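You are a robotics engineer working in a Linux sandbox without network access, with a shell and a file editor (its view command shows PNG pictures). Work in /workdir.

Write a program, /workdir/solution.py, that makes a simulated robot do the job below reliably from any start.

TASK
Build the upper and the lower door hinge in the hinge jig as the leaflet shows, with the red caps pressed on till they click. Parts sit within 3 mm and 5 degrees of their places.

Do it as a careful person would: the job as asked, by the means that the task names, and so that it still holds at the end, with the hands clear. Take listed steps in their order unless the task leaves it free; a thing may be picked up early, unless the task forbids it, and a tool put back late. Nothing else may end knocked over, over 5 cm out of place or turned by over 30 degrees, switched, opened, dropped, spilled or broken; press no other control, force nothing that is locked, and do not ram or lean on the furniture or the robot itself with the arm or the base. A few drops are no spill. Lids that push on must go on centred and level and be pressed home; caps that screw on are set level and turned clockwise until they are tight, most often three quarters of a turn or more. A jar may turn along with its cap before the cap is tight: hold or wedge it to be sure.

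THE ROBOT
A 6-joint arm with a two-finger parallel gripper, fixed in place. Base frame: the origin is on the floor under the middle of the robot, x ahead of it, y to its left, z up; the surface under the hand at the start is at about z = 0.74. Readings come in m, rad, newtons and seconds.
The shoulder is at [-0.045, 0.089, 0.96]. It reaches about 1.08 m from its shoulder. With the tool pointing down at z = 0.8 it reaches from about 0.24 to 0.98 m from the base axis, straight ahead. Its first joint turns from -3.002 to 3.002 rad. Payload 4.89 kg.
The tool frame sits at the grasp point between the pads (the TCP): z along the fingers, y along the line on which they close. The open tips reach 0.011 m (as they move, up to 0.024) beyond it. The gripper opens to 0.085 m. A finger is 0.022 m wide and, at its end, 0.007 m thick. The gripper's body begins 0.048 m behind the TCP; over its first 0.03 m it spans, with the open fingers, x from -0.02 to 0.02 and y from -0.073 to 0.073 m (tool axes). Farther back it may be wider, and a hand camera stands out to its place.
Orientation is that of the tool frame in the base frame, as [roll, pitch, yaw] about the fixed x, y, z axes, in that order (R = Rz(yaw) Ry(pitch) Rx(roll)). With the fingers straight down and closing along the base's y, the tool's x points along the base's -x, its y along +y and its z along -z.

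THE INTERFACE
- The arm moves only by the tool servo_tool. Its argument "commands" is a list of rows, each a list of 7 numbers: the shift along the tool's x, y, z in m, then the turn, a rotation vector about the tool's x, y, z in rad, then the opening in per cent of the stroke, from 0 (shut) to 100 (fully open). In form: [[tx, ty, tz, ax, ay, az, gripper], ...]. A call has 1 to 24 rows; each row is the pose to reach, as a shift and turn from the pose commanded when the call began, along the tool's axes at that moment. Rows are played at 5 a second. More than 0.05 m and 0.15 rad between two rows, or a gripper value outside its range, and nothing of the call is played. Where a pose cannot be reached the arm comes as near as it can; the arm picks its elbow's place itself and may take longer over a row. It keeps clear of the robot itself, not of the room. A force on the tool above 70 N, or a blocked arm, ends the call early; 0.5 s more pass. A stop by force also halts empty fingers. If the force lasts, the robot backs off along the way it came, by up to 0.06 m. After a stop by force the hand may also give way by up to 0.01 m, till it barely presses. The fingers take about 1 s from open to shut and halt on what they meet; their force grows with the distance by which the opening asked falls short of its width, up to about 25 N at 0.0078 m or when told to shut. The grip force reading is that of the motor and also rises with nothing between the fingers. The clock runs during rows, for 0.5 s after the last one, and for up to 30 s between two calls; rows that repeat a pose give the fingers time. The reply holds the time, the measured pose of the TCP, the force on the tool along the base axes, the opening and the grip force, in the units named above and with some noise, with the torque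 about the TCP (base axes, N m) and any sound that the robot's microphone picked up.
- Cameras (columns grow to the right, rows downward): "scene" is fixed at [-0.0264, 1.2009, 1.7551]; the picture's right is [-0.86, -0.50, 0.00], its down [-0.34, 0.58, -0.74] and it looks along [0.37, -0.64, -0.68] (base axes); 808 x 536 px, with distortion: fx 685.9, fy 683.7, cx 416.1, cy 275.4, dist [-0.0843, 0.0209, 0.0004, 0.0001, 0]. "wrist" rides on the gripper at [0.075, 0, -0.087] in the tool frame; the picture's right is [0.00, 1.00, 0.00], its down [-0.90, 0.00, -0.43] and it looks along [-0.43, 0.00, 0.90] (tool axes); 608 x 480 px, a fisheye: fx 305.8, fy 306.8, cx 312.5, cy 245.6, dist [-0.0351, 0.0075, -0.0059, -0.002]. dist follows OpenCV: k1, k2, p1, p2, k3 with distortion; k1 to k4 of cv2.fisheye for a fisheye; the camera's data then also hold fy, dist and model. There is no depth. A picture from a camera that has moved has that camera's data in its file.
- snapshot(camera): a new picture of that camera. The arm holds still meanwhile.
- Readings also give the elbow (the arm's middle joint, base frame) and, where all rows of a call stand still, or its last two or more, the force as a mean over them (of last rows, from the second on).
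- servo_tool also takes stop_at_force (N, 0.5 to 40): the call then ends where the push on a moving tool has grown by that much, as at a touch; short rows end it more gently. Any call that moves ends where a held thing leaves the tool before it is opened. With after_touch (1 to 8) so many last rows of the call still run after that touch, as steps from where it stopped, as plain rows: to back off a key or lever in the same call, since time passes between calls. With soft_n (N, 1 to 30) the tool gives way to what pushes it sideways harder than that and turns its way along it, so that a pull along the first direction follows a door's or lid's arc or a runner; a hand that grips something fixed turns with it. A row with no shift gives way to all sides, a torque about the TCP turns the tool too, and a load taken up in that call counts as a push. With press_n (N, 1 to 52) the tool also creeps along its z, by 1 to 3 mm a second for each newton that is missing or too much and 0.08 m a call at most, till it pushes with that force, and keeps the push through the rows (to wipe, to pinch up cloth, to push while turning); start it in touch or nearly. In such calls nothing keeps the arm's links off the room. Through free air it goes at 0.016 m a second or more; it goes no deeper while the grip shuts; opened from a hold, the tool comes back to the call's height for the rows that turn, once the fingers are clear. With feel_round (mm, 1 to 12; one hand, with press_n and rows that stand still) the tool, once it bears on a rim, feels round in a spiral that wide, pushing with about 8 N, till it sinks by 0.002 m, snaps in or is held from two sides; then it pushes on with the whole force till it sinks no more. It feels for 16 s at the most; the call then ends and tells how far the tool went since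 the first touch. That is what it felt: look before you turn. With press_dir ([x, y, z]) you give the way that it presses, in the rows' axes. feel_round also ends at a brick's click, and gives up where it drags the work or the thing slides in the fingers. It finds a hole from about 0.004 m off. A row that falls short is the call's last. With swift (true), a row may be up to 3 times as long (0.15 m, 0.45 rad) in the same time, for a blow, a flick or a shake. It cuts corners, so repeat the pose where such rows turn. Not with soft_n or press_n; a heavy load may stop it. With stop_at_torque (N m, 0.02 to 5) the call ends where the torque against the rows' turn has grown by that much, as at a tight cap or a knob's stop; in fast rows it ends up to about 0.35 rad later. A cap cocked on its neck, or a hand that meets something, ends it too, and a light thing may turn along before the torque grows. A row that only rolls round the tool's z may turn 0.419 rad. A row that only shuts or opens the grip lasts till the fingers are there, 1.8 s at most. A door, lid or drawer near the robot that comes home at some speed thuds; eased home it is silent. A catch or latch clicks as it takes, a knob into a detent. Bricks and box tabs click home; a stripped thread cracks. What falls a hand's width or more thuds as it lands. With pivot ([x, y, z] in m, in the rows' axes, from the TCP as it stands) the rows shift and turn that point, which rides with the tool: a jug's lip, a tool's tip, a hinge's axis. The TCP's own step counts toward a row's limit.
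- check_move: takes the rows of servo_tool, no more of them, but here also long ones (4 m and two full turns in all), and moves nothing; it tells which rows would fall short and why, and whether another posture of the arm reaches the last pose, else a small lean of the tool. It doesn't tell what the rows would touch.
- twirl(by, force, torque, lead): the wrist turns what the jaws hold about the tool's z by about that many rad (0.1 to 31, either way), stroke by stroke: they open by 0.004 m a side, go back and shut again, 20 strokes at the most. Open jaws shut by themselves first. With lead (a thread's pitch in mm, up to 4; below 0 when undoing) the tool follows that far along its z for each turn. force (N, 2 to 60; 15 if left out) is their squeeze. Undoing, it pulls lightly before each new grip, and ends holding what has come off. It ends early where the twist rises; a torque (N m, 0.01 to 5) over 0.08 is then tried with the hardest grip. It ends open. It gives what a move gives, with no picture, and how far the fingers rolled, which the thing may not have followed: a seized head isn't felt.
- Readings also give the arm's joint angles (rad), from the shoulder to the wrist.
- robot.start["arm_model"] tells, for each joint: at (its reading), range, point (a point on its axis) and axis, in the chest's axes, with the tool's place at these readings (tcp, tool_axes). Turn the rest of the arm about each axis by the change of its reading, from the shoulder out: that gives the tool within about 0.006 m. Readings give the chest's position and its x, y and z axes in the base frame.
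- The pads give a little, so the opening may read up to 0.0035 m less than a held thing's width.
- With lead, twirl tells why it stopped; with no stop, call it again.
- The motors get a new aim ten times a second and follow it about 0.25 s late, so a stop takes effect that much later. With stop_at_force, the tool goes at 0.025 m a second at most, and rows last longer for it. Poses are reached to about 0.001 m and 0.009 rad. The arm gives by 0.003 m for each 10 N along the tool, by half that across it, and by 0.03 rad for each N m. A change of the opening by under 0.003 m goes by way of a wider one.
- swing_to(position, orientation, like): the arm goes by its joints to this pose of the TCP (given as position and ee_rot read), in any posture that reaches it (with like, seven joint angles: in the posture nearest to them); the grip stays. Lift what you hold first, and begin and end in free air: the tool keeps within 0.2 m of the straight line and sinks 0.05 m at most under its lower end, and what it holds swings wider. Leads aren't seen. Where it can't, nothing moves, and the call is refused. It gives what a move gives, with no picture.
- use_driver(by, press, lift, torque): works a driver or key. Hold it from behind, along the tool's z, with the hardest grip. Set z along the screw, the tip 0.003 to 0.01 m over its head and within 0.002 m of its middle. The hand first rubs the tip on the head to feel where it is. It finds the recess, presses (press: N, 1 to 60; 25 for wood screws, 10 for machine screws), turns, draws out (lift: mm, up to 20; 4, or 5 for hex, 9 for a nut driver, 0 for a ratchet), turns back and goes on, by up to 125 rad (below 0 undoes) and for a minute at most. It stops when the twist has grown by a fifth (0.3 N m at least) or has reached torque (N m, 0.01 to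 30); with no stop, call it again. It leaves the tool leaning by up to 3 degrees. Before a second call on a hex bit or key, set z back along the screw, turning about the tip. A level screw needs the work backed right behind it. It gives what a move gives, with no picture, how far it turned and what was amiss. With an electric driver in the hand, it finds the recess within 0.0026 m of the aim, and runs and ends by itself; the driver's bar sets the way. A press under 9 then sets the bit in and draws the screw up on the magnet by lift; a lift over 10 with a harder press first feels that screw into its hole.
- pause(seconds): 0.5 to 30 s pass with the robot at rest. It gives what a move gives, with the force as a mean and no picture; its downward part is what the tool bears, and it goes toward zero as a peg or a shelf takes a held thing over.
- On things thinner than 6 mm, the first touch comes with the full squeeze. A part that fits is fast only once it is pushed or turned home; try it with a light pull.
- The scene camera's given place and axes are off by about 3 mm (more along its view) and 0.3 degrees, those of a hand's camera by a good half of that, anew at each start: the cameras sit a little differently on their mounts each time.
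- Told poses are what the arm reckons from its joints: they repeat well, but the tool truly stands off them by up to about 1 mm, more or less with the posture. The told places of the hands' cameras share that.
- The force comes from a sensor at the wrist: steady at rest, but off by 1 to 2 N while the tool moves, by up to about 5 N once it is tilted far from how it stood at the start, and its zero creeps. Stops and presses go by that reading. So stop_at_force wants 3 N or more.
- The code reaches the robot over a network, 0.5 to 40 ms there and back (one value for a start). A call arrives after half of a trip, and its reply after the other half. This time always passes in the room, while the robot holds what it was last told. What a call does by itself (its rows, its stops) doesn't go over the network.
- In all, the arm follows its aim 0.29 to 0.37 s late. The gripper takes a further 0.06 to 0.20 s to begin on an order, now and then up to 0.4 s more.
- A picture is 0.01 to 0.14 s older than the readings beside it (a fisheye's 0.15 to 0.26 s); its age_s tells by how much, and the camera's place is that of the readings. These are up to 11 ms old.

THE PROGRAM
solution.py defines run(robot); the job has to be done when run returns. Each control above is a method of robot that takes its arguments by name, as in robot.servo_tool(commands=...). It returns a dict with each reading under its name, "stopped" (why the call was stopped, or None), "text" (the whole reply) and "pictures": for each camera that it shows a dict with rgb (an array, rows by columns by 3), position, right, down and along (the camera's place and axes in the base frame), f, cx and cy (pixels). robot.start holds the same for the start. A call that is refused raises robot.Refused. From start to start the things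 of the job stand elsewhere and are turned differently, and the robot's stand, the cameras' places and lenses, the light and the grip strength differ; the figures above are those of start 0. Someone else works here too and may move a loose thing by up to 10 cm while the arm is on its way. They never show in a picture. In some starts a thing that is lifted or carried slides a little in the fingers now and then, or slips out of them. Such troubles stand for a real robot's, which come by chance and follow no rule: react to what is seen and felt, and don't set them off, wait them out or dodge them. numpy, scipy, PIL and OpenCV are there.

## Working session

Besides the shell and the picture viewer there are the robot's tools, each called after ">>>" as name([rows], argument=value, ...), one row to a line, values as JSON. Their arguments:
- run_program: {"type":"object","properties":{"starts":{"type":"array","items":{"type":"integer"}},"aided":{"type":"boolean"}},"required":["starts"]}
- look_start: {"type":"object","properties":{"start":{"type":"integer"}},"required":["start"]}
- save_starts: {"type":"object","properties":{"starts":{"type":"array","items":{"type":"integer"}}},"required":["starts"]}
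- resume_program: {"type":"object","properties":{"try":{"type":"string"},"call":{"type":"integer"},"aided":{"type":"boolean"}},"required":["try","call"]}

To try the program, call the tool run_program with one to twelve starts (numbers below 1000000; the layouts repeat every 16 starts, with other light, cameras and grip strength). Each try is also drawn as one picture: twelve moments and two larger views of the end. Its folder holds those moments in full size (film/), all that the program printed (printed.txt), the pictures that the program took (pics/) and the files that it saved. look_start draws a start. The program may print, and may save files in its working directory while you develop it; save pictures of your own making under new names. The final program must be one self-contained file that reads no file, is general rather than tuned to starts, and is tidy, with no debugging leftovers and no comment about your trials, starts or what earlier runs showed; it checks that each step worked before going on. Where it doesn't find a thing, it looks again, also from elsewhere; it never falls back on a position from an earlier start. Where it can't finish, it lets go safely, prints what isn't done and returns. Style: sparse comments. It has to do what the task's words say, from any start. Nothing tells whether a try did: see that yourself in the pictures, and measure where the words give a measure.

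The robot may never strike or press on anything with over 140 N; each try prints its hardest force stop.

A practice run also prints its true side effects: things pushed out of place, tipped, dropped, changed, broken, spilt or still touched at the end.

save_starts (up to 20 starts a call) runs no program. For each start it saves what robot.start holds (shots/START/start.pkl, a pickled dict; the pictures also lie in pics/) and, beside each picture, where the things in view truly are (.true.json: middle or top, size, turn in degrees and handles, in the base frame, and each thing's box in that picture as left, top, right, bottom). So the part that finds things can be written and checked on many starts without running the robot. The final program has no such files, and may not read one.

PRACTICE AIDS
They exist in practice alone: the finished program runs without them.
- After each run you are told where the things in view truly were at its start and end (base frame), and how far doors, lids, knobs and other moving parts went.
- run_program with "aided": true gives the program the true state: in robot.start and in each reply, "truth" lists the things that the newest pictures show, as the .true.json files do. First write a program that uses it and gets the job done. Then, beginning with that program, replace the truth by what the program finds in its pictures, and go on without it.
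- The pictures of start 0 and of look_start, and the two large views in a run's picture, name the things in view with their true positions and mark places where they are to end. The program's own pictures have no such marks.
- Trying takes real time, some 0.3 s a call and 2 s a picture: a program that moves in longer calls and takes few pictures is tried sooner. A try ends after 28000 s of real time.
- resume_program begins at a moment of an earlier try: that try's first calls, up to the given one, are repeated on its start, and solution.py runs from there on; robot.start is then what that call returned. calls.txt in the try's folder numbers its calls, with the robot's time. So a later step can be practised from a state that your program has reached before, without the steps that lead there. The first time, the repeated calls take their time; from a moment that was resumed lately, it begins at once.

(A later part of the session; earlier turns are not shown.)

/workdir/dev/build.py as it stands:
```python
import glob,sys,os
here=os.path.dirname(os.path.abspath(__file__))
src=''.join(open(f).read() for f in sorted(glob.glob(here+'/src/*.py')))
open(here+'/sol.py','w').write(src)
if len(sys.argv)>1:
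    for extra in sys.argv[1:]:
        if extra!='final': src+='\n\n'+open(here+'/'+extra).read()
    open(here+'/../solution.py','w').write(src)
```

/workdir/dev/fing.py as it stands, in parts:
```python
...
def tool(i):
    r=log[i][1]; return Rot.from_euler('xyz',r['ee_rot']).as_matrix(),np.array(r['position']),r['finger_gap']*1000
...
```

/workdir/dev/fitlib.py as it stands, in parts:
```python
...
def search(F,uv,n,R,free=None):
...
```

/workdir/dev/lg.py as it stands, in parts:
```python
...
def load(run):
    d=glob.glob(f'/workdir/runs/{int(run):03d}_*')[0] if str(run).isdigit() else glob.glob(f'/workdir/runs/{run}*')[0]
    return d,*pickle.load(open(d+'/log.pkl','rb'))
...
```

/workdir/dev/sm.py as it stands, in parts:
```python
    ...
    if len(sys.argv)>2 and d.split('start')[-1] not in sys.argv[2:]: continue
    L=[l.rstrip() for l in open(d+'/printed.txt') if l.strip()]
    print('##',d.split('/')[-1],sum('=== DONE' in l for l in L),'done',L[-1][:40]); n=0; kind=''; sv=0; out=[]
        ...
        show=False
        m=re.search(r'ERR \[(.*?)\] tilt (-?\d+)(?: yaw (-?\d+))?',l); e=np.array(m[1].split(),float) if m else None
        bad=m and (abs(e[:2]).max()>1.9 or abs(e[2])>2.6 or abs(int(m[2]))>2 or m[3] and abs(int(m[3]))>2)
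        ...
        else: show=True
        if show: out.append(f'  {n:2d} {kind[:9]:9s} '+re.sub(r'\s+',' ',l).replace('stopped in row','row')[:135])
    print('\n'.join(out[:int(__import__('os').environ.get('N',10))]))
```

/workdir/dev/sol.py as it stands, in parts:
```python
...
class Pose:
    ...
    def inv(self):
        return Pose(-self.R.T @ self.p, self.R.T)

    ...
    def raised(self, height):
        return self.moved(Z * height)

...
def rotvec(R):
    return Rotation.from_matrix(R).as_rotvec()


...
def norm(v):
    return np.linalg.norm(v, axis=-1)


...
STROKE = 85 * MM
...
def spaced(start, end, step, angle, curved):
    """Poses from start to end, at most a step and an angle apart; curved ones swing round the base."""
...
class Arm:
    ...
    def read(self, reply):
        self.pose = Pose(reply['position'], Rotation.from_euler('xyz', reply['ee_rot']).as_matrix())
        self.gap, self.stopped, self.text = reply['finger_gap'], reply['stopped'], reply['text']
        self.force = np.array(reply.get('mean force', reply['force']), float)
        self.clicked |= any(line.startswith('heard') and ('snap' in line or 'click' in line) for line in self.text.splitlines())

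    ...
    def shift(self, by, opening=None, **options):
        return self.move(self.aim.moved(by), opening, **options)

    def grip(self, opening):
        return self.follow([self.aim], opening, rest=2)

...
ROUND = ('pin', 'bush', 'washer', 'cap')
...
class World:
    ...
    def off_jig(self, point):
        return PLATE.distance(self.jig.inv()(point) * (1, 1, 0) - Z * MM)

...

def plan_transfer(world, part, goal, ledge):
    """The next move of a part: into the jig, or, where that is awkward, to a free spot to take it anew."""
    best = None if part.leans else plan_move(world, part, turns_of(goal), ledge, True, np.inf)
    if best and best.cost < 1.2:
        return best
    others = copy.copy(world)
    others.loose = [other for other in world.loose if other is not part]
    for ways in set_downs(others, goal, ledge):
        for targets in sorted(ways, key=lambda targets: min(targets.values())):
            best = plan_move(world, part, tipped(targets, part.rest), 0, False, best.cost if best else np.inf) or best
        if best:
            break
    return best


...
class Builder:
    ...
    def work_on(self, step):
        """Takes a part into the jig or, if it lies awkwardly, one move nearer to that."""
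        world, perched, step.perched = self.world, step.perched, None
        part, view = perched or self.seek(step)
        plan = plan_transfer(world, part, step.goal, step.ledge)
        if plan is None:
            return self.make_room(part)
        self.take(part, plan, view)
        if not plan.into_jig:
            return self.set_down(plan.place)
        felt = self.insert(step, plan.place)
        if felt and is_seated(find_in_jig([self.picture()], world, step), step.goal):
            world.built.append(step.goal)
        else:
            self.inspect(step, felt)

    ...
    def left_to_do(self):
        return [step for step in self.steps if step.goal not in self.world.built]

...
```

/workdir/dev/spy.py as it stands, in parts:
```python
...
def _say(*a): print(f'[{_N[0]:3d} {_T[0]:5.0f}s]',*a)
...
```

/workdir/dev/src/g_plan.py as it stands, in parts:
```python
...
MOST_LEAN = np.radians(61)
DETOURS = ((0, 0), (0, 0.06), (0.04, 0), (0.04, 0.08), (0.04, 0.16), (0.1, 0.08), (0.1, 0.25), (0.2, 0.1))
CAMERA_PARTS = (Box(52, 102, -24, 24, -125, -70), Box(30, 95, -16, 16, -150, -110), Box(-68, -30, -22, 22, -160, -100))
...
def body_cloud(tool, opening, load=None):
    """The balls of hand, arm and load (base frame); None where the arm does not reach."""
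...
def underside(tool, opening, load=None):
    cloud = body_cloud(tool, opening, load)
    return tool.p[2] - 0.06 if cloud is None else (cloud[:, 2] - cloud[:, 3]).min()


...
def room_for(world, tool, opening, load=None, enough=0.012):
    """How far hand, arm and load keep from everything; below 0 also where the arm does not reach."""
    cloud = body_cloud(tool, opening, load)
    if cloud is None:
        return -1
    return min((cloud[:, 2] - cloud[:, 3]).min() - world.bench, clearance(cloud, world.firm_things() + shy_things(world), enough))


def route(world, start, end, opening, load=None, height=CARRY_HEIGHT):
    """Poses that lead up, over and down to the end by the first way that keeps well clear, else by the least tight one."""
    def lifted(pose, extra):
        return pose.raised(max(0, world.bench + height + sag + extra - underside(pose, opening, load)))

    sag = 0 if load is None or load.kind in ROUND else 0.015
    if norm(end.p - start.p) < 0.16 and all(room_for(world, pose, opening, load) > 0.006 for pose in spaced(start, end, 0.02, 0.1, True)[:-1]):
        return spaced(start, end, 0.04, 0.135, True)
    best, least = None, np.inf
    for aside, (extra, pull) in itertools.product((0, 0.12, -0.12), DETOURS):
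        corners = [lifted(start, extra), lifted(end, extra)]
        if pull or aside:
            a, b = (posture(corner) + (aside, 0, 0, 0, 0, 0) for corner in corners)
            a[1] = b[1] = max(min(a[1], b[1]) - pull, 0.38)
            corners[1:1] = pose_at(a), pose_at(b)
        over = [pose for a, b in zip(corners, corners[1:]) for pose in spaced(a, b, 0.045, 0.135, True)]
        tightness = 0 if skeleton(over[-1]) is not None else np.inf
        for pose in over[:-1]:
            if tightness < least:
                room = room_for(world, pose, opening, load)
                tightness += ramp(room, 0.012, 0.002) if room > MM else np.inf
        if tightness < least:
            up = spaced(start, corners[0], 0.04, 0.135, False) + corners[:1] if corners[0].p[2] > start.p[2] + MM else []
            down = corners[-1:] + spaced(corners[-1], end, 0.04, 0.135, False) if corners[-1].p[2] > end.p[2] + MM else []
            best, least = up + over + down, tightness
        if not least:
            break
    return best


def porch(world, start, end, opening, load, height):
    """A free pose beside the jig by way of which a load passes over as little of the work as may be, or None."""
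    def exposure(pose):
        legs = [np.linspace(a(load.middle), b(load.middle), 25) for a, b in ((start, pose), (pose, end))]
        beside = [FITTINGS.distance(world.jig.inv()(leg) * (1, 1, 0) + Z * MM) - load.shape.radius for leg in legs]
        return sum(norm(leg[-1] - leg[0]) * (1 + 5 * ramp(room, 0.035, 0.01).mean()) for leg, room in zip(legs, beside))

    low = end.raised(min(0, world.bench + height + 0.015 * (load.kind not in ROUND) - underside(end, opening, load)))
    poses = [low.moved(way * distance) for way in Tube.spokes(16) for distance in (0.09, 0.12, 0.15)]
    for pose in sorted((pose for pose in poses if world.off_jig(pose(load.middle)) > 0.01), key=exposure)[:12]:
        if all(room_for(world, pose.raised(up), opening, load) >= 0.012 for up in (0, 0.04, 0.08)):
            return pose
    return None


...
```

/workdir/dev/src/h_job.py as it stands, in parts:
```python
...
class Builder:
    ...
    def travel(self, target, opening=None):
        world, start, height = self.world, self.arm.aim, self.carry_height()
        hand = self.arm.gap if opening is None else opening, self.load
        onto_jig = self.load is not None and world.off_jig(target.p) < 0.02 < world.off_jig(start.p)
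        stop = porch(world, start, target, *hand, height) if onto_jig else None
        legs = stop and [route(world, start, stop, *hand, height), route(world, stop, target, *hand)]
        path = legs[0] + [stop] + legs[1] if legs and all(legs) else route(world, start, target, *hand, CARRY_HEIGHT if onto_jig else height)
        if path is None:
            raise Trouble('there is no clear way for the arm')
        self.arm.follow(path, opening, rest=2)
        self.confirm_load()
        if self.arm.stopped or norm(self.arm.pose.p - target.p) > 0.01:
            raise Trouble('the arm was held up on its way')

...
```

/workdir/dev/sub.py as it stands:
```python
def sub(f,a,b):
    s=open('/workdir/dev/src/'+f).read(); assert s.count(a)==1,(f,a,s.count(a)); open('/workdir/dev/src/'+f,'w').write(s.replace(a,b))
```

View /workdir/tmp/a.png

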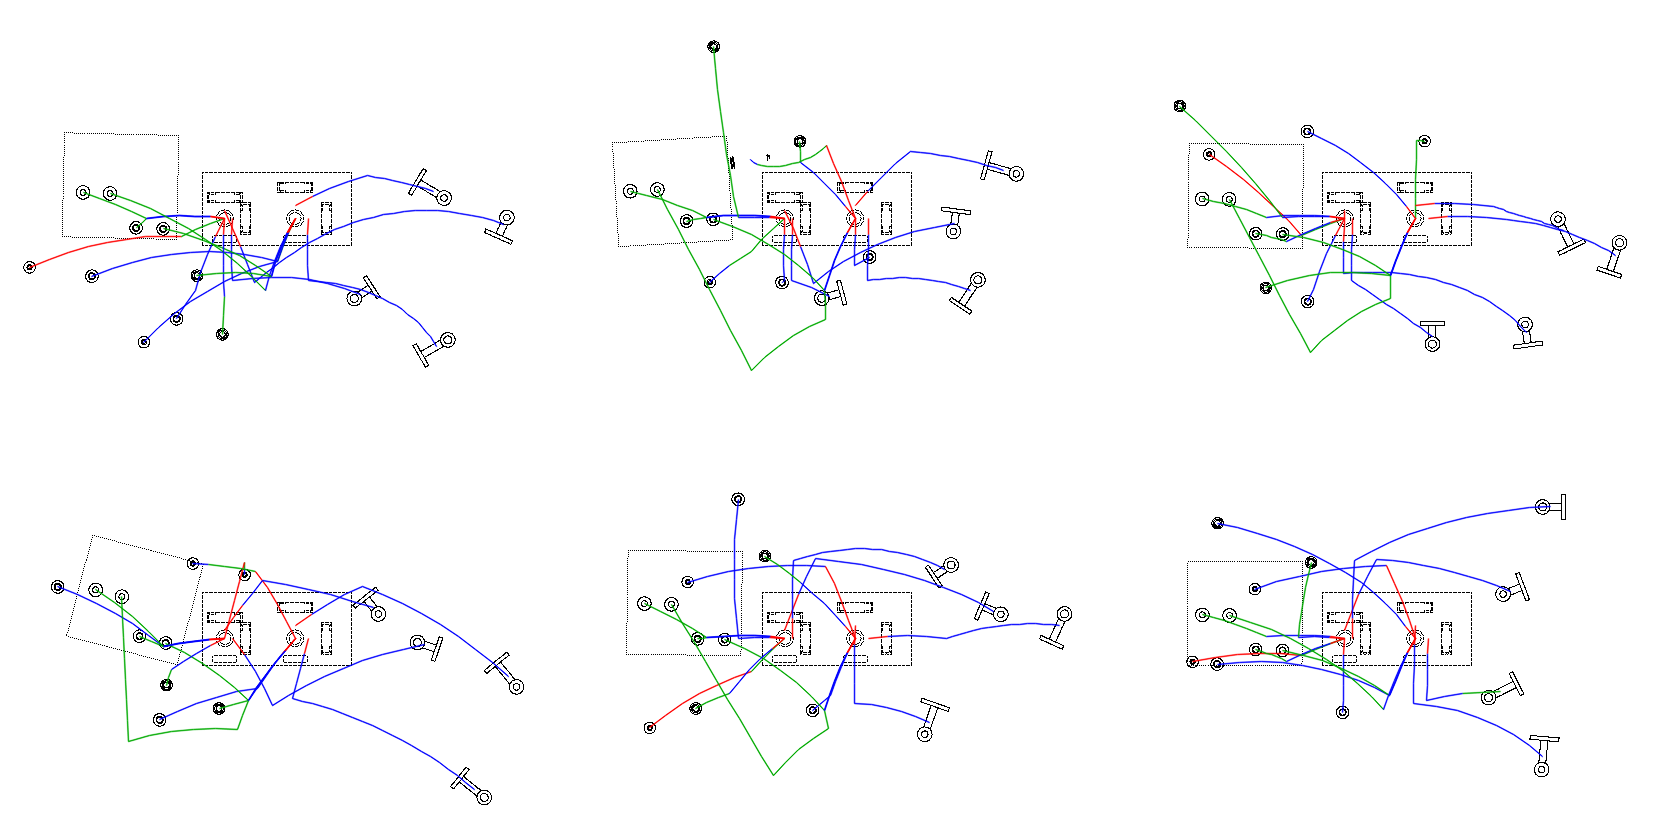

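```bash
cd /workdir/dev && python - <<'E'
from sub import sub
sub('g_plan.py',"DETOURS = ((0, 0), (0, 0.06),","DETOURS = ((0, 0), (0.02, 0), (0, 0.06),")
sub('g_plan.py',"""    def lifted(pose, extra):
        return pose.raised(max(0, world.bench + height + sag + extra - underside(pose, opening, load)))

    sag = 0 if load is None or load.kind in ROUND else 0.015
    if norm(end.p - start.p) < 0.16 and all(room_for(world, pose, opening, load) > 0.006 for pose in spaced(start, end, 0.02, 0.1, True)[:-1]):
        return spaced(start, end, 0.04, 0.135, True)
""","""    if norm(end.p - start.p) < (0.05 if load else 0.16):
        if all(room_for(world, pose, opening, load) > 0.006 for pose in spaced(start, end, 0.02, 0.1, True)[:-1]):
            return spaced(start, end, 0.04, 0.135, True)
""")
sub('g_plan.py',"corners = [lifted(start, extra), lifted(end, extra)]","corners = [pose.raised(max(0, world.bench + height + extra - underside(pose, opening, load))) for pose in (start, end)]")
sub('g_plan.py',"""    cloud = body_cloud(tool, opening, load)
    return tool.p[2] - 0.06 if cloud is None else (cloud[:, 2] - cloud[:, 3]).min()
""","""    \"\"\"The height of the lowest point of hand and load, allowing for a hinge half that swings down.\"\"\"
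    cloud, sag = body_cloud(tool, opening, load), 0.015 * (load is not None and load.kind not in ROUND)
    return tool.p[2] - 0.06 if cloud is None else (cloud[:, 2] - cloud[:, 3]).min() - sag
""")
sub('g_plan.py',"end.raised(min(0, world.bench + height + 0.015 * (load.kind not in ROUND) - underside(end, opening, load)))","end.raised(world.bench + height - underside(end, opening, load))")
sub('h_job.py',"path = legs[0] + [stop] + legs[1] if","path = legs[0] + legs[1] if")
E
python build.py spy.py; python t32.py 0 3 7 8 12 15
```

```text
0 13/12/0.1 15/12/0.1 35/12/0.1 16/12/0.1 8/12/0.1 15/12/0.1 14/12/0.1 28/12/0.1 9/12/0.1 12/12/0.1 13/12/0.1 18/12/0.1 9/12/0.1 10/12/0.1
3 9/12/0.1 24/12/0.1 16/12/0.1 18/12/0.1 7/12/0.1 6/12/0.0 9/12/0.1 24/12/0.1 10/12/0.1 14/12/0.1 14/12/0.1 25/12/0.2 14/12/0.1 9/12/0.1
7 12/12/0.1 10/12/0.0 30/12/0.2 28/12/0.1 8/12/0.1 9/12/0.1 19/12/0.1 24/12/0.1 12/12/0.1 12/12/0.1 15/12/0.1 23/12/0.2 13/12/0.1 12/12/0.1
8 7/12/0.0 12/12/0.1 12/12/0.1 16/12/0.1 11/12/0.1 10/12/0.1 16/12/0.1 27/12/0.1 8/12/0.1 12/12/0.1 12/12/0.1 23/12/0.2 8/12/0.0 9/12/0.0
12 12/12/0.1 16/12/0.1 17/12/0.1 12/12/0.1 12/12/0.1 8/12/0.1 27/12/0.1 24/12/0.1 9/12/0.1 13/12/0.1 13/12/0.1 23/12/0.2 10/12/0.1 10/12/0.1
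15 11/12/0.1 15/12/0.1 17/12/0.1 15/12/0.1 6/12/0.0 14/12/0.1 18/12/0.1 12/12/0.1 12/12/0.1 12/12/0.1 15/12/0.1 18/12/0.1 12/12/0.1 19/12/0.1
```

```bash
cd /workdir/dev && cat > chaos.py <<'E'
_CH={'rng':None,'seen':set()}
_P_DROP=0.4
_travel0=Builder.travel
def _travel1(b,target,opening=None):
    if _CH['rng'] is None: _CH['rng']=np.random.default_rng(int(np.asarray(b.robot.start['pictures']['scene']['rgb'],np.int64).sum()))
    rng=_CH['rng']; step=b.left_to_do()[0] if b.steps and b.left_to_do() else None
    if b.load is None or step in _CH['seen'] or b.world.off_jig(target.p)>0.02: return _travel0(b,target,opening)
    _CH['seen'].add(step)
    if rng.random()>_P_DROP: return _travel0(b,target,opening)
    follow=b.arm.follow
    def bad(path,opening=None,**k):
        del b.arm.follow
        n=max(1,len(path)-1-int(rng.random()**1.5*min(len(path),12))); arm=b.arm; gap=arm.gap
        head=list(path[:n+3]); tail=head[-8:]; head=head[:-8]
        if head: follow(head)
        rows=[[*map(float,s.p),*map(float,rotvec(s.R)),100*(0 if i<len(tail)-4 else gap+.02)/STROKE] for i,s in enumerate(arm.aim.inv()@p for p in tail+tail[-1:]*2)]
        arm.read(b.robot.servo_tool(commands=rows)); arm.aim=arm.pose
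        _say('CHAOS drop',b.load.kind,'near jig xy',(b.world.jig.inv()(path[n].p)*1e3).round())
        arm.shift(Z*.03,gap+.02); arm.grip(0)
        if arm.gap>gap-.003: _say('CHAOS still held')
    b.arm.follow=bad
    return _travel0(b,target,opening)
Builder.travel=_travel1
E
python build.py spy.py chaos.py; cat mv.py
```

```text
"""mv.py RUN: things that changed place while not in the jig"""
from lg import *
for d in sorted(glob.glob(f'/workdir/runs/{int(sys.argv[1]):03d}_*'),key=lambda d:int(d.split('start')[-1])):
    if len(sys.argv)>2 and d.split('start')[-1] not in sys.argv[2:]: continue
    try: _,log,views,start=load(d.split('/')[-1])
    except Exception: continue
    J=Pose(*[v for v in views if v['world']][-1]['world']['jig']); seen=[]; out=[]
    for i,(n,k,r) in enumerate([('snapshot',0,start)]+log):
        if n!='snapshot': continue
        for t in r.get('truth',[]):
            if 'centre' not in t: continue
            c=np.array(t['centre']); q=J.inv()(c)
            if any(s[0]==t['name'] and norm(s[1]-c)<.004 and abs(s[2]-t['tilt'])<5 for s in seen): continue
            seen.append((t['name'],c,t['tilt']))
            injig=min(abs(q[0]-.0675),abs(q[0]+.0675))<.03 and -.005<q[1]<.03
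            if i>22 and not injig and c[2]<.83: out.append(f"{i}:{t['name'].replace('hinge ','')} j{(q*1e3).round().astype(int)} y{t['yaw']:.0f} t{t['tilt']:.0f}")
    print(d.split('/')[-1],'; '.join(out))
```

>>> run_program(starts=[64,66,68,69,70,72,76,77], aided=true)

```text
start 64: the program ran to its end; ended at 794 s after 369 calls; force stops 0; side effects: none; picture: runs/010_start64/film.png
truly, at the start (base frame, m): hinge pin middle [0.499, 0.728, 0.777], turned -43.0 degrees; short hinge bracket middle [0.581, -0.184, 0.76], turned 66.0 degrees; short hinge leaf middle [0.447, 0.091, 0.758], turned -147.0 degrees; flanged bush middle [0.4, 0.445, 0.748], turned 130.0 degrees; flanged bush middle [0.575, 0.523, 0.758], turned -92.0 degrees; nylon washer middle [0.643, 0.625, 0.761], turned -92.0 degrees; hinge pin middle [0.355, 0.508, 0.777], turned -76.0 degrees; long hinge bracket middle [0.645, -0.048, 0.76], turned -31.0 degrees; long hinge leaf middle [0.347, -0.055, 0.758], turned 30.0 degrees; flanged bush middle [0.482, 0.608, 0.748], turned 30.0 degrees; flanged bush middle [0.573, 0.471, 0.758], turned -92.0 degrees; nylon washer middle [0.641, 0.573, 0.761], turned -92.0 degrees; red locking cap middle [0.37, 0.357, 0.748], turned -172.0 degrees; red locking cap middle [0.483, 0.406, 0.748], turned -97.0 degrees; leaflet middle [0.816, 0.197, 0.873], turned -90.0 degrees; peg board middle [0.64, 0.547, 0.753], turned -92.0 degrees
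truly, at the end (base frame, m): short hinge bracket middle [0.595, 0.34, 0.78], turned -90.0 degrees; short hinge leaf middle [0.58, 0.325, 0.802], turned 180.0 degrees; nylon washer middle [0.58, 0.205, 0.816], turned -146.0 degrees; long hinge bracket middle [0.605, 0.205, 0.78], turned -90.0 degrees; long hinge leaf middle [0.58, 0.18, 0.802], turned 180.0 degrees; nylon washer middle [0.58, 0.34, 0.816], turned -149.0 degrees; red locking cap middle [0.58, 0.205, 0.827], turned 158.0 degrees; red locking cap middle [0.58, 0.34, 0.827], turned -112.0 degrees; leaflet middle [0.816, 0.197, 0.873], turned -90.0 degrees; peg board middle [0.64, 0.547, 0.753], turned -92.0 degrees

start 66: the program ran to its end; ended at 789 s after 354 calls; force stops 0; side effects: none; picture: runs/010_start66/film.png
truly, at the start (base frame, m): hinge pin middle [0.346, 0.694, 0.777], turned 82.0 degrees; short hinge bracket middle [0.729, 0.366, 0.76], turned 76.0 degrees; short hinge leaf middle [0.46, 0.053, 0.758], turned -38.0 degrees; flanged bush middle [0.691, 0.451, 0.748], turned 44.0 degrees; flanged bush middle [0.555, 0.559, 0.758], turned -90.0 degrees; nylon washer middle [0.62, 0.663, 0.761], turned -90.0 degrees; hinge pin middle [0.761, 0.489, 0.777], turned -22.0 degrees; long hinge bracket middle [0.679, 0.028, 0.76], turned 172.0 degrees; long hinge leaf middle [0.731, 0.132, 0.758], turned -165.0 degrees; flanged bush middle [0.649, 0.758, 0.748], turned -91.0 degrees; flanged bush middle [0.555, 0.507, 0.758], turned -90.0 degrees; nylon washer middle [0.62, 0.611, 0.761], turned -90.0 degrees; red locking cap middle [0.441, 0.47, 0.748], turned 12.0 degrees; red locking cap middle [0.692, 0.689, 0.758], turned -171.0 degrees
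truly, at the end (base frame, m): short hinge bracket middle [0.595, 0.39, 0.78], turned -90.0 degrees; short hinge leaf middle [0.58, 0.375, 0.802], turned 179.0 degrees; nylon washer middle [0.579, 0.255, 0.816], turned -142.0 degrees; long hinge bracket middle [0.605, 0.255, 0.78], turned -90.0 degrees; long hinge leaf middle [0.58, 0.23, 0.802], turned 180.0 degrees; nylon washer middle [0.58, 0.39, 0.816], turned -90.0 degrees; red locking cap middle [0.58, 0.39, 0.827], turned -3.0 degrees; red locking cap middle [0.58, 0.255, 0.827], turned 159.0 degrees; peg board middle [0.62, 0.585, 0.753], turned -90.0 degrees; leaflet middle [0.918, 0.364, 0.873], turned -93.0 degrees

start 68: the program ran to its end; ended at 3266 s after 542 calls; force stops 0; side effects: none; picture: runs/010_start68/film.png
truly, at the start (base frame, m): hinge pin middle [0.541, 0.422, 0.777], turned 46.0 degrees; short hinge bracket middle [0.543, 0.017, 0.76], turned 103.0 degrees; short hinge leaf middle [0.772, 0.302, 0.758], turned 48.0 degrees; flanged bush middle [0.602, 0.698, 0.758], turned 143.0 degrees; flanged bush middle [0.611, 0.564, 0.758], turned -89.0 degrees; nylon washer middle [0.675, 0.669, 0.761], turned -89.0 degrees; hinge pin middle [0.673, 0.749, 0.777], turned -57.0 degrees; long hinge bracket middle [0.55, -0.117, 0.76], turned 95.0 degrees; long hinge leaf middle [0.471, 0.278, 0.758], turned -38.0 degrees; flanged bush middle [0.473, 0.511, 0.748], turned 21.0 degrees; flanged bush middle [0.611, 0.513, 0.758], turned -89.0 degrees; nylon washer middle [0.675, 0.617, 0.761], turned -89.0 degrees; red locking cap middle [0.75, 0.623, 0.758], turned 109.0 degrees; red locking cap middle [0.515, 0.582, 0.748], turned -49.0 degrees
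truly, at the end (base frame, m): hinge pin middle [0.63, 0.39, 0.791], turned 47.0 degrees; short hinge bracket middle [0.369, 0.398, 0.759], turned -109.0 degrees; short hinge leaf middle [0.772, 0.302, 0.758], turned 48.0 degrees; flanged bush middle [0.602, 0.698, 0.758], turned 143.0 degrees; flanged bush middle [0.611, 0.564, 0.758], turned -89.0 degrees; nylon washer middle [0.675, 0.669, 0.761], turned -89.0 degrees; hinge pin middle [0.63, 0.255, 0.791], turned -87.0 degrees; long hinge bracket middle [0.55, -0.117, 0.76], turned 95.0 degrees; long hinge leaf middle [0.471, 0.278, 0.758], turned -38.0 degrees; flanged bush middle [0.473, 0.511, 0.748], turned 21.0 degrees; flanged bush middle [0.611, 0.513, 0.758], turned -89.0 degrees; nylon washer middle [0.675, 0.617, 0.761], turned -89.0 degrees; red locking cap middle [0.75, 0.623, 0.758], turned 109.0 degrees; red locking cap middle [0.515, 0.582, 0.748], turned -49.0 degrees; peg board middle [0.675, 0.591, 0.753], turned -89.0 degrees

start 69: the program ran to its end; ended at 709 s after 363 calls; force stops 0; side effects: none; picture: runs/010_start69/film.png
truly, at the start (base frame, m): hinge pin middle [0.691, 0.589, 0.787], turned -37.0 degrees; short hinge bracket middle [0.717, 0.129, 0.76], turned -104.0 degrees; short hinge leaf middle [0.506, 0.022, 0.758], turned 15.0 degrees; flanged bush middle [0.67, 0.476, 0.758], turned 150.0 degrees; flanged bush middle [0.542, 0.537, 0.758], turned -82.0 degrees; nylon washer middle [0.592, 0.649, 0.761], turned -82.0 degrees; hinge pin middle [0.79, 0.46, 0.777], turned -129.0 degrees; long hinge bracket middle [0.645, -0.024, 0.76], turned 176.0 degrees; long hinge leaf middle [0.521, -0.116, 0.758], turned -79.0 degrees; flanged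 bush middle [0.371, 0.603, 0.748], turned 24.0 degrees; flanged bush middle [0.55, 0.485, 0.758], turned -82.0 degrees; nylon washer middle [0.599, 0.598, 0.761], turned -82.0 degrees; red locking cap middle [0.806, 0.655, 0.748], turned 87.0 degrees; red locking cap middle [0.708, 0.365, 0.748], turned -70.0 degrees
truly, at the end (base frame, m): short hinge bracket middle [0.595, 0.39, 0.78], turned -90.0 degrees; short hinge leaf middle [0.581, 0.375, 0.802], turned -180.0 degrees; nylon washer middle [0.58, 0.256, 0.816], turned -120.0 degrees; long hinge bracket middle [0.605, 0.255, 0.78], turned -90.0 degrees; long hinge leaf middle [0.58, 0.23, 0.802], turned -180.0 degrees; nylon washer middle [0.58, 0.39, 0.816], turned -136.0 degrees; red locking cap middle [0.58, 0.255, 0.827], turned 138.0 degrees; red locking cap middle [0.58, 0.39, 0.827], turned -70.0 degrees; peg board middle [0.603, 0.572, 0.753], turned -82.0 degrees; leaflet middle [0.893, 0.21, 0.873], turned -89.0 degrees

start 70: the program ran to its end; ended at 1656 s after 535 calls; force stops 0; side effects: none; picture: runs/010_start70/film.png
truly, at the start (base frame, m): hinge pin middle [0.48, 0.508, 0.787], turned 152.0 degrees; short hinge bracket middle [0.782, -0.167, 0.76], turned -101.0 degrees; short hinge leaf middle [0.472, 0.018, 0.758], turned 105.0 degrees; flanged bush middle [0.631, 0.587, 0.748], turned -164.0 degrees; flanged bush middle [0.493, 0.391, 0.758], turned -91.0 degrees; nylon washer middle [0.56, 0.493, 0.761], turned -91.0 degrees; hinge pin middle [0.607, 0.458, 0.787], turned 22.0 degrees; long hinge bracket middle [0.61, -0.069, 0.76], turned 14.0 degrees; long hinge leaf middle [0.531, -0.251, 0.758], turned 13.0 degrees; flanged bush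 middle [0.626, 0.512, 0.758], turned -101.0 degrees; flanged bush middle [0.492, 0.339, 0.758], turned -91.0 degrees; nylon washer middle [0.559, 0.441, 0.761], turned -91.0 degrees; red locking cap middle [0.722, 0.086, 0.748], turned 71.0 degrees; red locking cap middle [0.818, 0.486, 0.748], turned -88.0 degrees; peg board middle [0.558, 0.415, 0.753], turned -91.0 degrees
truly, at the end (base frame, m): short hinge bracket middle [0.595, 0.24, 0.78], turned -91.0 degrees; short hinge leaf middle [0.58, 0.225, 0.802], turned -179.0 degrees; nylon washer middle [0.58, 0.105, 0.816], turned -119.0 degrees; long hinge bracket middle [0.605, 0.105, 0.78], turned -90.0 degrees; long hinge leaf middle [0.58, 0.08, 0.802], turned -180.0 degrees; nylon washer middle [0.58, 0.24, 0.816], turned -106.0 degrees; red locking cap middle [0.58, 0.24, 0.827], turned 86.0 degrees; red locking cap middle [0.58, 0.105, 0.827], turned -118.0 degrees; leaflet middle [0.893, 0.176, 0.873], turned -84.0 degrees; peg board middle [0.558, 0.415, 0.753], turned -91.0 degrees

start 72: the program ran to its end; ended at 1205 s after 575 calls; force stops 0; side effects: none; picture: runs/010_start72/film.png
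truly, at the start (base frame, m): hinge pin middle [0.87, 0.143, 0.777], turned -175.0 degrees; short hinge bracket middle [0.871, -0.113, 0.76], turned -37.0 degrees; short hinge leaf middle [0.827, -0.226, 0.758], turned 176.0 degrees; flanged bush middle [0.757, 0.485, 0.748], turned -147.0 degrees; flanged bush middle [0.705, 0.309, 0.758], turned -90.0 degrees; nylon washer middle [0.77, 0.413, 0.761], turned -90.0 degrees; hinge pin middle [0.866, 0.245, 0.787], turned 16.0 degrees; long hinge bracket middle [0.808, -0.397, 0.76], turned -36.0 degrees; long hinge leaf middle [0.582, -0.388, 0.758], turned -24.0 degrees; flanged bush middle [0.559, 0.231, 0.748], turned 172.0 degrees; flanged bush middle [0.705, 0.257, 0.758], turned -90.0 degrees; nylon washer middle [0.77, 0.361, 0.761], turned -90.0 degrees; red locking cap middle [0.627, 0.235, 0.748], turned 99.0 degrees; red locking cap middle [0.609, 0.126, 0.748], turned 19.0 degrees
truly, at the end (base frame, m): short hinge bracket middle [0.745, 0.14, 0.78], turned -90.0 degrees; short hinge leaf middle [0.73, 0.125, 0.802], turned -179.0 degrees; nylon washer middle [0.729, 0.14, 0.816], turned -107.0 degrees; long hinge bracket middle [0.755, 0.005, 0.78], turned -90.0 degrees; long hinge leaf middle [0.731, -0.02, 0.802], turned -180.0 degrees; nylon washer middle [0.73, 0.005, 0.816], turned -120.0 degrees; red locking cap middle [0.73, 0.005, 0.827], turned 74.0 degrees; red locking cap middle [0.73, 0.14, 0.827], turned 19.0 degrees; leaflet middle [1.065, -0.012, 0.873], turned -90.0 degrees; peg board middle [0.77, 0.335, 0.753], turned -90.0 degrees

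start 76: the program ran to its end; ended at 1147 s after 437 calls; force stops 0; side effects: none; picture: runs/010_start76/film.png
truly, at the start (base frame, m): hinge pin middle [0.406, 0.549, 0.777], turned 167.0 degrees; short hinge bracket middle [0.635, -0.111, 0.76], turned -23.0 degrees; short hinge leaf middle [0.715, -0.016, 0.758], turned 34.0 degrees; flanged bush middle [0.847, 0.382, 0.748], turned -137.0 degrees; flanged bush middle [0.578, 0.458, 0.758], turned -91.0 degrees; nylon washer middle [0.645, 0.561, 0.761], turned -91.0 degrees; hinge pin middle [0.687, 0.478, 0.787], turned -44.0 degrees; long hinge bracket middle [0.421, 0.012, 0.76], turned -109.0 degrees; long hinge leaf middle [0.608, -0.237, 0.758], turned 66.0 degrees; flanged bush middle [0.442, 0.236, 0.748], turned 1.0 degrees; flanged bush middle [0.577, 0.406, 0.758], turned -91.0 degrees; nylon washer middle [0.644, 0.509, 0.761], turned -91.0 degrees; red locking cap middle [0.444, 0.461, 0.748], turned -26.0 degrees; red locking cap middle [0.738, 0.33, 0.748], turned 166.0 degrees; leaflet middle [0.892, 0.086, 0.873], turned -96.0 degrees
truly, at the end (base frame, m): hinge pin middle [0.58, 0.154, 0.791], turned 69.0 degrees; short hinge bracket middle [0.595, 0.29, 0.78], turned -90.0 degrees; short hinge leaf middle [0.609, 0.195, 0.767], turned 149.0 degrees; flanged bush middle [0.681, 0.227, 0.749], turned -35.0 degrees; flanged bush middle [0.58, 0.154, 0.788], turned 37.0 degrees; nylon washer middle [0.645, 0.561, 0.761], turned -91.0 degrees; hinge pin middle [0.58, 0.29, 0.791], turned -59.0 degrees; long hinge bracket middle [0.605, 0.154, 0.78], turned -90.0 degrees; long hinge leaf middle [0.608, -0.237, 0.758], turned 66.0 degrees; flanged bush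 middle [0.58, 0.29, 0.788], turned 0.0 degrees; flanged bush middle [0.577, 0.406, 0.758], turned -91.0 degrees; nylon washer middle [0.644, 0.509, 0.761], turned -91.0 degrees; red locking cap middle [0.444, 0.461, 0.748], turned -26.0 degrees; red locking cap middle [0.738, 0.33, 0.748], turned 166.0 degrees; peg board middle [0.644, 0.483, 0.753], turned -91.0 degrees

start 77: the program ran to its end; ended at 977 s after 470 calls; force stops 0; side effects: none; picture: runs/010_start77/film.png
truly, at the start (base frame, m): hinge pin middle [0.808, 0.372, 0.777], turned -86.0 degrees; short hinge bracket middle [0.536, -0.187, 0.76], turned -41.0 degrees; short hinge leaf middle [0.617, -0.326, 0.758], turned 167.0 degrees; flanged bush middle [0.463, 0.11, 0.748], turned 90.0 degrees; flanged bush middle [0.548, 0.348, 0.758], turned -93.0 degrees; nylon washer middle [0.619, 0.449, 0.761], turned -93.0 degrees; hinge pin middle [0.708, 0.066, 0.777], turned -145.0 degrees; long hinge bracket middle [0.774, -0.185, 0.76], turned 44.0 degrees; long hinge leaf middle [0.387, 0.006, 0.758], turned 128.0 degrees; flanged bush middle [0.419, 0.361, 0.748], turned 129.0 degrees; flanged bush middle [0.546, 0.296, 0.758], turned -93.0 degrees; nylon washer middle [0.616, 0.397, 0.761], turned -93.0 degrees; red locking cap middle [0.607, 0.297, 0.758], turned -24.0 degrees; red locking cap middle [0.72, 0.184, 0.748], turned -114.0 degrees; leaflet middle [0.876, 0.12, 0.873], turned -91.0 degrees; peg board middle [0.615, 0.371, 0.753], turned -93.0 degrees
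truly, at the end (base frame, m): short hinge bracket middle [0.595, 0.19, 0.78], turned -90.0 degrees; short hinge leaf middle [0.581, 0.175, 0.802], turned -180.0 degrees; nylon washer middle [0.579, 0.055, 0.816], turned -165.0 degrees; long hinge bracket middle [0.605, 0.055, 0.78], turned -90.0 degrees; long hinge leaf middle [0.579, 0.03, 0.802], turned -180.0 degrees; nylon washer middle [0.58, 0.19, 0.816], turned -149.0 degrees; red locking cap middle [0.58, 0.055, 0.827], turned -70.0 degrees; red locking cap middle [0.58, 0.19, 0.827], turned -113.0 degrees; leaflet middle [0.876, 0.12, 0.873], turned -91.0 degrees; peg board middle [0.615, 0.371, 0.753], turned -93.0 degrees
```

```bash
cd /workdir/dev && cat > cs.py <<'E'
"""cs.py RUN [starts]: compact story of drops and recoveries"""
import sys,glob,re
for d in sorted(glob.glob(f'/workdir/runs/{int(sys.argv[1]):03d}_*'),key=lambda d:int(d.split('start')[-1])):
    if len(sys.argv)>2 and d.split('start')[-1] not in sys.argv[2:]: continue
    L=[l.rstrip() for l in open(d+'/printed.txt') if l.strip()]; print('##',d[-11:],L[-2][:90],L[-1]); cur=None; odd=False
    for l in L:
        m=re.match(r'\[ *(\d+) +(\d+)s\] *(.*)',l)
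        if not m: continue
        c,t,x=m[1],m[2],m[3]
        if x.startswith('CHAOS drop') or x.startswith('TROUBLE') and cur is None:
            if cur: print(cur[:600])
            cur=f'  {c}: '+(re.sub(r'near jig xy|CHAOS |\.| +',' ',x) if x[0]=='C' else x[8:60]); cur=re.sub(r'(?<=\S) +',' ',cur)
        elif cur is None: continue
        elif x.startswith('TROUBLE') and ('slipped' not in x or not cur.endswith(']')): cur+=f' !{c}:'+' '.join(x.split()[3:])[-22:]
        elif x.startswith('seek'):
            e=re.search(r'ERR \[(.*?)\] tilt (-?\d+)',x); err=max(abs(float(v)) for v in e[1].split()) if e else 0
            cur+=f" seek{c}/{x.split('/')[1][0]}"+(f'(e{err:.0f},t{e[2]})' if e and(err>2.5 or abs(int(e[2]))>4) else '')
        elif x.startswith('take'): cur+=' spot' if 'SPOT' in x else ' jig'
        elif x.startswith('survey'): cur+=' S'
        elif x.startswith('inspect perched True'): cur+=' PERCHED'
        elif x.startswith(('make_room','plan_transfer','STOP','REFUSED')): cur+=' '+x[:13]
        elif 'DONE' in x: print(cur[:600],'OK',c); cur=None
    if cur: print(cur[:600])
E
python cs.py 10
```

```text
## 010_start64 Both hinges are built. [369   794s] cpu 189 rss 271
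  115: drop bush [ 67 0 120 ] seek159/0 jig OK 172
  182: drop short leaf [-23 0 126 ] OK 188
  229: drop bush [ 22 -112 128 ] seek241/0 spot seek256/2 spot seek270/1 jig OK 283
  308: drop washer [ 67 -0 113 ] seek320/0(e1,t180) jig OK 333
## 010_start66 Both hinges are built. [354   789s] cpu 186 rss 260
  30: drop pin [-181 107 162 ] seek42/0 jig OK 56
  65: in confirm_load it slipped from the fingers seek72/1 jig OK 87
  131: drop bush [-68 0 120 ] seek143/0 jig OK 156
  214: in confirm_load it slipped from the fingers seek224/1 jig OK 238
  293: drop washer [ 67 -0 115 ] seek305/0 jig OK 318
## 010_start68 Stopped: at the bracket of the upper hinge, the fingers met something. Not done: bracket o [542  3266s] cpu 5179 rss 294
  65: drop short bracket [ -67 -106 142 ] S seek89/L !93: fingers met something S seek125/L !130: fingers met something seek141/L !146: fingers met something seek157/L !161: fingers met something seek193/L !198: fingers met something S seek222/L !227: fingers met something S S seek278/L !283: fingers met something S seek327/L !331: fingers met something seek351/L !356: fingers met something S S seek404/L !409: fingers met something S seek453/L !457: fingers met something S seek488/L !492: fingers met something S seek529/L spot
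## 010_start69 Both hinges are built. [363   709s] cpu 132 rss 269
  30: drop pin [-104 3 162 ] seek42/0 jig OK 55
  176: in take the fingers did not close on it as they shou seek183/1 jig OK 196
  206: drop bush [ 49 -37 129 ] seek218/2 spot seek232/1 jig OK 246
  302: drop cap [ 67 -4 119 ] seek314/1 spot seek329/1 spot seek343/2 jig OK 358
## 010_start70 Both hinges are built. [535  1656s] cpu 904 rss 289
  31: drop pin [-68 0 91 ] seek43/0 jig OK 56
  73: in take it is no longer where it was S S !119: is nowhere to be seen seek126/1 !131: fingers met something seek142/1 spot STOP stopped  !150:ipped from the fingers S S seek197/1 jig OK 211
  285: in confirm_load it slipped from the fingers seek296/0 jig STOP stopped  !303:ipped from the fingers seek314/0 jig OK 327
  339: drop long leaf [100 -0 139 ] seek358/0(e2,t90) !363: fingers met something seek381/4(e3,t7) spot seek396/0 STOP stopped  !402:ipped from the fingers seek410/0 jig OK 424
  432: in confirm_load it slipped from the fingers STOP stopped  seek439/1 jig OK 453
## 010_start72 Both hinges are built. [575  1205s] cpu 350 rss 316
  63: drop short bracket [-68 194 112 ] seek72/2 spot seek87/2 spot seek104/0 jig OK 119
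  129: drop long bracket [ 67 33 117 ] seek142/0 jig OK 157
  166: drop bush [-113 -111 120 ] seek180/0 jig OK 193
  203: drop bush [ 51 -37 120 ] seek215/0 jig OK 228
  239: drop short leaf [-23 -0 126 ] S seek264/0 jig OK 277
  303: drop bush [-68 -0 128 ] seek317/1 jig OK 331
  383: drop bush [ 67 0 128 ] seek395/0 !401:e on it as they should seek412/0 spot seek426/2 spot seek440/1 jig OK 453
  463: drop washer [-218 0 115 ] seek476/0 STOP stopped  !483:ipped from the fingers seek490/0 jig OK 503
  545: drop cap [ 51 -36 117 ] seek557/0 jig OK 570
## 010_start76 Stopped: at the leaf of the upper hinge, it is nowhere to be seen. Not done: leaf of the u [437  1147s] cpu 561 rss 315
  31: drop pin [-124 -50 162 ] seek44/0 jig OK 57
  112: in take it is no longer where it was seek121/0 jig OK 135
  177: drop bush [ 68 -0 120 ] seek192/2 STOP stopped  !199:ipped from the fingers seek210/2 STOP stopped  !217:ipped from the fingers seek227/2 plan_transfer !227: hand cannot get at it seek238/2 plan_transfer !238: hand cannot get at it seek249/1 spot seek265/2 spot seek280/0 jig OK 295
  305: drop short leaf [-23 0 142 ] S S !339: is nowhere to be seen S S !367: is nowhere to be seen S S !399: is nowhere to be seen S S !427: is nowhere to be seen
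## 010_start77 Both hinges are built. [470   977s] cpu 224 rss 312
  49: drop pin [ 67 -0 162 ] seek61/1 spot seek76/1 jig OK 92
  136: drop bush [-67 -90 120 ] seek149/0 jig OK 162
  186: in confirm_load it slipped from the fingers seek194/2 spot seek209/2 spot seek224/2 spot seek238/0 jig OK 252
  280: drop bush [-68 -0 128 ] seek293/1 jig OK 306
  403: drop cap [-68 120 90 ] seek417/0 jig OK 430
  440: drop cap [ 10 -50 117 ] seek452/0 jig OK 465
```

```bash
cd /workdir/dev && show(){ awk -v a=$2 -v b=$3 '{n=substr($0,2,3)+0} n>=a&&n<=b' ../runs/010_start$1/printed.txt | cut -c1-200 | sed 's/  */ /g'; echo; }; python mv.py 10 68 70 76 | cut -c1-900; show 68 64 95; show 69 168 183; show 70 66 150 | grep -v find_; show 72 394 402; grep -h -B1 "left the tool" ../runs/010*/printed.txt | cut -c1-175 | sed 's/stopped in//; s/the held thing.*measured one//; s/  */ /g' | grep -v '^--'
```

```text
010_start68 69:short bracket j[-60 -45   5] y-80 t177; 286:short bracket j[-56 -46   3] y-76 t173; 537:short bracket j[ -75 -260   23] y-104 t92
010_start70 35:pin j[102 -75  -6] y-23 t95; 153:pin j[-113 -153   -6] y120 t95; 288:short leaf j[ 154 -102    4] y105 t0; 306:short leaf j[ 83 -90   4] y128 t0; 343:long leaf j[258 -44   4] y-173 t90; 390:long leaf j[324  -8  22] y-165 t4; 396:long leaf j[325  -9   4] y-165 t0; 405:long leaf j[304 -17   4] y-157 t0
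010_start76 35:pin j[-153 -153   -6] y89 t95; 67:pin j[-325 -259   14] y74 t94; 73:pin j[-327 -259   -6] y73 t95; 112:short bracket j[261  -8   6] y-9 t0; 181:flanged bush j[-40 137  -5] y-122 t113; 202:flanged bush j[-20 113  -5] y-97 t113; 219:flanged bush j[ -5 101  -5] y-35 t113; 258:flanged bush j[323 -29  12] y-103 t112; 265:flanged bush j[326 -30  -5] y-118 t113; 273:flanged bush j[322 -29  19] y-9 t42; 280:flanged bush j[324 -35  -6] y-3 t0; 309:short leaf j[27 29 13] y149 t168
[ 65 134s] HEARD heard: thud
[ 65 134s] CHAOS drop short bracket near jig xy [ -67. -106. 142.]
[ 67 137s] TROUBLE in confirm_load it slipped from the fingers
[ 71 145s] find_in_jig pin upper: [ 0.2 1.5 -0.2] seated ERR [ 0.1 -0.4 0.4] tilt -0 
[ 71 145s] find_in_jig pin lower: [-0.8 -0.8 -1.1] seated ERR [ 0.3 -0.4 0.6] tilt -0 
[ 71 145s] find_in_jig bracket upper: None ERR [-59.7 -7.4 -20. ] tilt 177 yaw 10 
[ 71 145s] inspect perched False <11.0s>
[ 75 165s] look_round pin/1 (557.5,383.5,747.5) y99.7 t95.2 q0.53 <105.0s>
[ 75 165s] recover RECOVERED <116.0s>
[ 87 210s] find_board [(676.2,593.6,739.5) y-89.3 t0.0, 0.9871] 
[ 87 210s] find_leaflet [(854.6,258.7,739.5) y-97.4 t0.0, 0.8833] 
[ 87 210s] survey bush/0 bush/0 bush/1 bush/1 cap/0 cap/0 longbra/0 longlea/0 shortbr/L shortle/0 washer/0 washer/0 <113.5s>
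[ 89 242s] seek short bracket/L (585.8,383.8,757.8) y-79.6 t177.0 q0.61 ERR [-0.8 -0.8 1.2] tilt 0 yaw -0 <172.4s>
[ 93 278s] TROUBLE in take the fingers met something

[168 324s] find_in_jig leaf lower: [0.2 0.1 1.2] seated ERR [ 0.7 -0.3 0.6] tilt -0 yaw 0 
[168 324s] work_on === DONE leaf of the lower hinge <3.1s>
[170 329s] seek bush/1 (549.0,485.1,757.6) y98.5 t180.0 q0.71 ERR [ 1. -0.1 0.4] tilt 0 <2.4s>
[176 340s] TROUBLE in take the fingers did not close on it as they should
[181 348s] look_round 
[181 348s] recover RECOVERED 
[183 354s] seek bush/1 (549.0,485.3,757.6) y98.5 t180.0 q0.64 ERR [ 1. -0.3 0.4] tilt 0 

[ 68 136s] survey bush/0 bush/0 bush/1 bush/1 cap/0 cap/0 longbra/0 longlea/0 pin/1 shortbr/0 shortle/0 washer/0 washer/0 <29.4s>
[ 70 167s] seek pin/1 (505.8,71.1,747.9) y-111.3 t95.5 q0.55 ERR [-0.8 -0.1 0.1] tilt -0 <33.2s>
[ 73 181s] TROUBLE in take it is no longer where it was
[ 79 194s] look_round pin/1 (505.7,71.6,748.0) y-110.6 t95.3 q0.62 <10.6s>
[ 79 194s] recover RECOVERED <10.6s>
[ 85 217s] look_round <7.2s>
[ 99 249s] survey bush/1 bush/1 bush/0 bush/0 cap/0 cap/0 longbra/0 longlea/0 pin/1 pin/1 pin/1 shortbr/0 shortle/0 washer/0 washer/0 <56.3s>
[106 297s] look_round <16.4s>
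[119 338s] survey bush/1 bush/1 bush/0 bush/0 cap/1 cap/0 longbra/0 longlea/0 shortbr/0 shortle/0 washer/0 washer/0 <40.2s>
[119 338s] TROUBLE in seek it is nowhere to be seen
[124 378s] look_round <12.4s>
[124 378s] recover RECOVERED <12.4s>
[126 394s] seek pin/1 (506.0,71.6,748.1) y-111.4 t95.2 q0.69 ERR [-1. -0.6 -0.1] tilt -0 <12.5s>
[131 423s] TROUBLE in take the fingers met something
[136 432s] inspect perched False <10.0s>
[140 449s] look_round pin/L (508.6,71.2,753.2) y-111.2 t92.4 q0.54 <20.2s>
[140 449s] recover RECOVERED <30.3s>
[142 473s] seek pin/1 (505.9,71.3,748.0) y-110.7 t95.3 q0.74 ERR [-0.9 -0.3 -0. ] tilt -0 <9.4s>
[149 508s] take plan c3.85 w10 pick (501.0,58.3,765.7) y69.3 t179.9 o19 SPOT (335.6,545.1,765.7) y165.0 t180.0 gap 9.7 
[150 510s] STOP stopped in row 12: the held thing left the tool; the commanded pose is now the measured one [0.448, 0.4026, 0.84] [-1.7, -0.2, 0.0]
[150 510s] HEARD heard: thud
[150 510s] TROUBLE in confirm_load it slipped from the fingers

[395 878s] seek bush/0 (622.1,-12.7,747.9) y-0.0 t0.0 q0.81 ERR [-0.1 -0.3 0.1] tilt -0 
[401 889s] TROUBLE in take the fingers did not close on it as they should

[ 64 159s] take plan c4.36 w10 pick (767.9,392.6,765.7) y156.7 t179.8 o15 SPOT (342.3,399.2,765.4) y180.0 t180.0 gap 9.9 
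[ 65 163s] STOP row 16: [0.3426, 0.4006, 0.8026] [0.0, 0.4, -0.5]
[213 512s] take plan c0.61 w24 pick (554.6,559.3,786.4) y-165.0 t180.0 o38 jig (580.5,390.3,834.7) y179.7 t179.9 gap 22.9 
[214 514s] STOP row 10: [0.5783, 0.3992, 0.8828] [-0.1, 0.0, 0.1]
[291 672s] take plan c0.74 w26 pick (620.3,663.7,781.4) y-135.0 t180.0 o40 jig (579.7,255.2,836.5) y179.7 t179.9 gap 25.5 
[292 677s] STOP row 19: [0.4436, 0.2918, 0.8138] [-0.4, -0.1, -0.7]
[149 508s] take plan c3.85 w10 pick (501.0,58.3,765.7) y69.3 t179.9 o19 SPOT (335.6,545.1,765.7) y165.0 t180.0 gap 9.7 
[150 510s] STOP row 12: [0.448, 0.4026, 0.84] [-1.7, -0.2, 0.0]
[279 858s] seek short leaf/0 (472.8,17.9,757.6) y103.6 t0.1 q0.74 ERR [-0.8 -0.9 0.4] tilt -0 yaw 1 <2.1s>
[285 868s] STOP row 6: [0.4438, 0.0104, 0.8618] [-0.3, -0.3, 0.1]
[302 959s] take plan c0.21 w48 pick (448.9,10.6,775.7) y-163.7 t180.0 o62 jig (580.4,195.9,819.5) y-90.3 t179.9 gap 48.0 
[303 961s] STOP row 10: [0.4654, 0.1465, 0.8624] [-0.6, 0.3, -0.2]
[396 1352s] seek long leaf/0 (570.0,-152.9,757.6) y-165.0 t0.0 q0.63 ERR [-0. -0.1 0.4] tilt -0 yaw 0 <22.9s>
[402 1384s] STOP row 5: [0.5726, -0.1608, 0.8387] [0.1, -0.2, -1.1]
[432 1474s] TROUBLE in confirm_load it slipped from the fingers
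[433 1475s] STOP row 1: [0.4937, 0.3903, 0.828] [-0.9, 0.0, -0.3]
[476 1037s] seek washer/0 (730.1,288.9,751.8) y-0.0 t0.0 q0.83 ERR [-0.1 0.1 0.2] tilt -0 <3.2s>
[483 1049s] STOP row 3: [0.7287, 0.2891, 0.7849] [0.4, 0.7, -0.6]
[192 414s] seek bush/2 (717.1,261.7,749.6) y-162.0 t111.7 q0.86 ERR [-0.1 0.3 -0.6] tilt 1 
[199 429s] STOP row 4: [0.7337, 0.267, 0.8112] [0.5, -0.8, -0.3]
[210 454s] seek bush/2 (693.0,241.3,749.8) y8.2 t111.1 q0.86 ERR [-0. 0.7 -0.8] tilt 2 
[217 469s] STOP row 7: [0.6871, 0.2407, 0.8761] [-1.7, 0.1, 1.2]
[180 402s] seek short leaf/0 (616.6,-325.7,757.1) y165.8 t0.0 q0.80 ERR [ 0.4 -0.3 0.9] tilt -0 yaw 1 
[186 412s] STOP row 6: [0.6105, -0.3535, 0.8619] [0.6, 0.6, -0.3]
```

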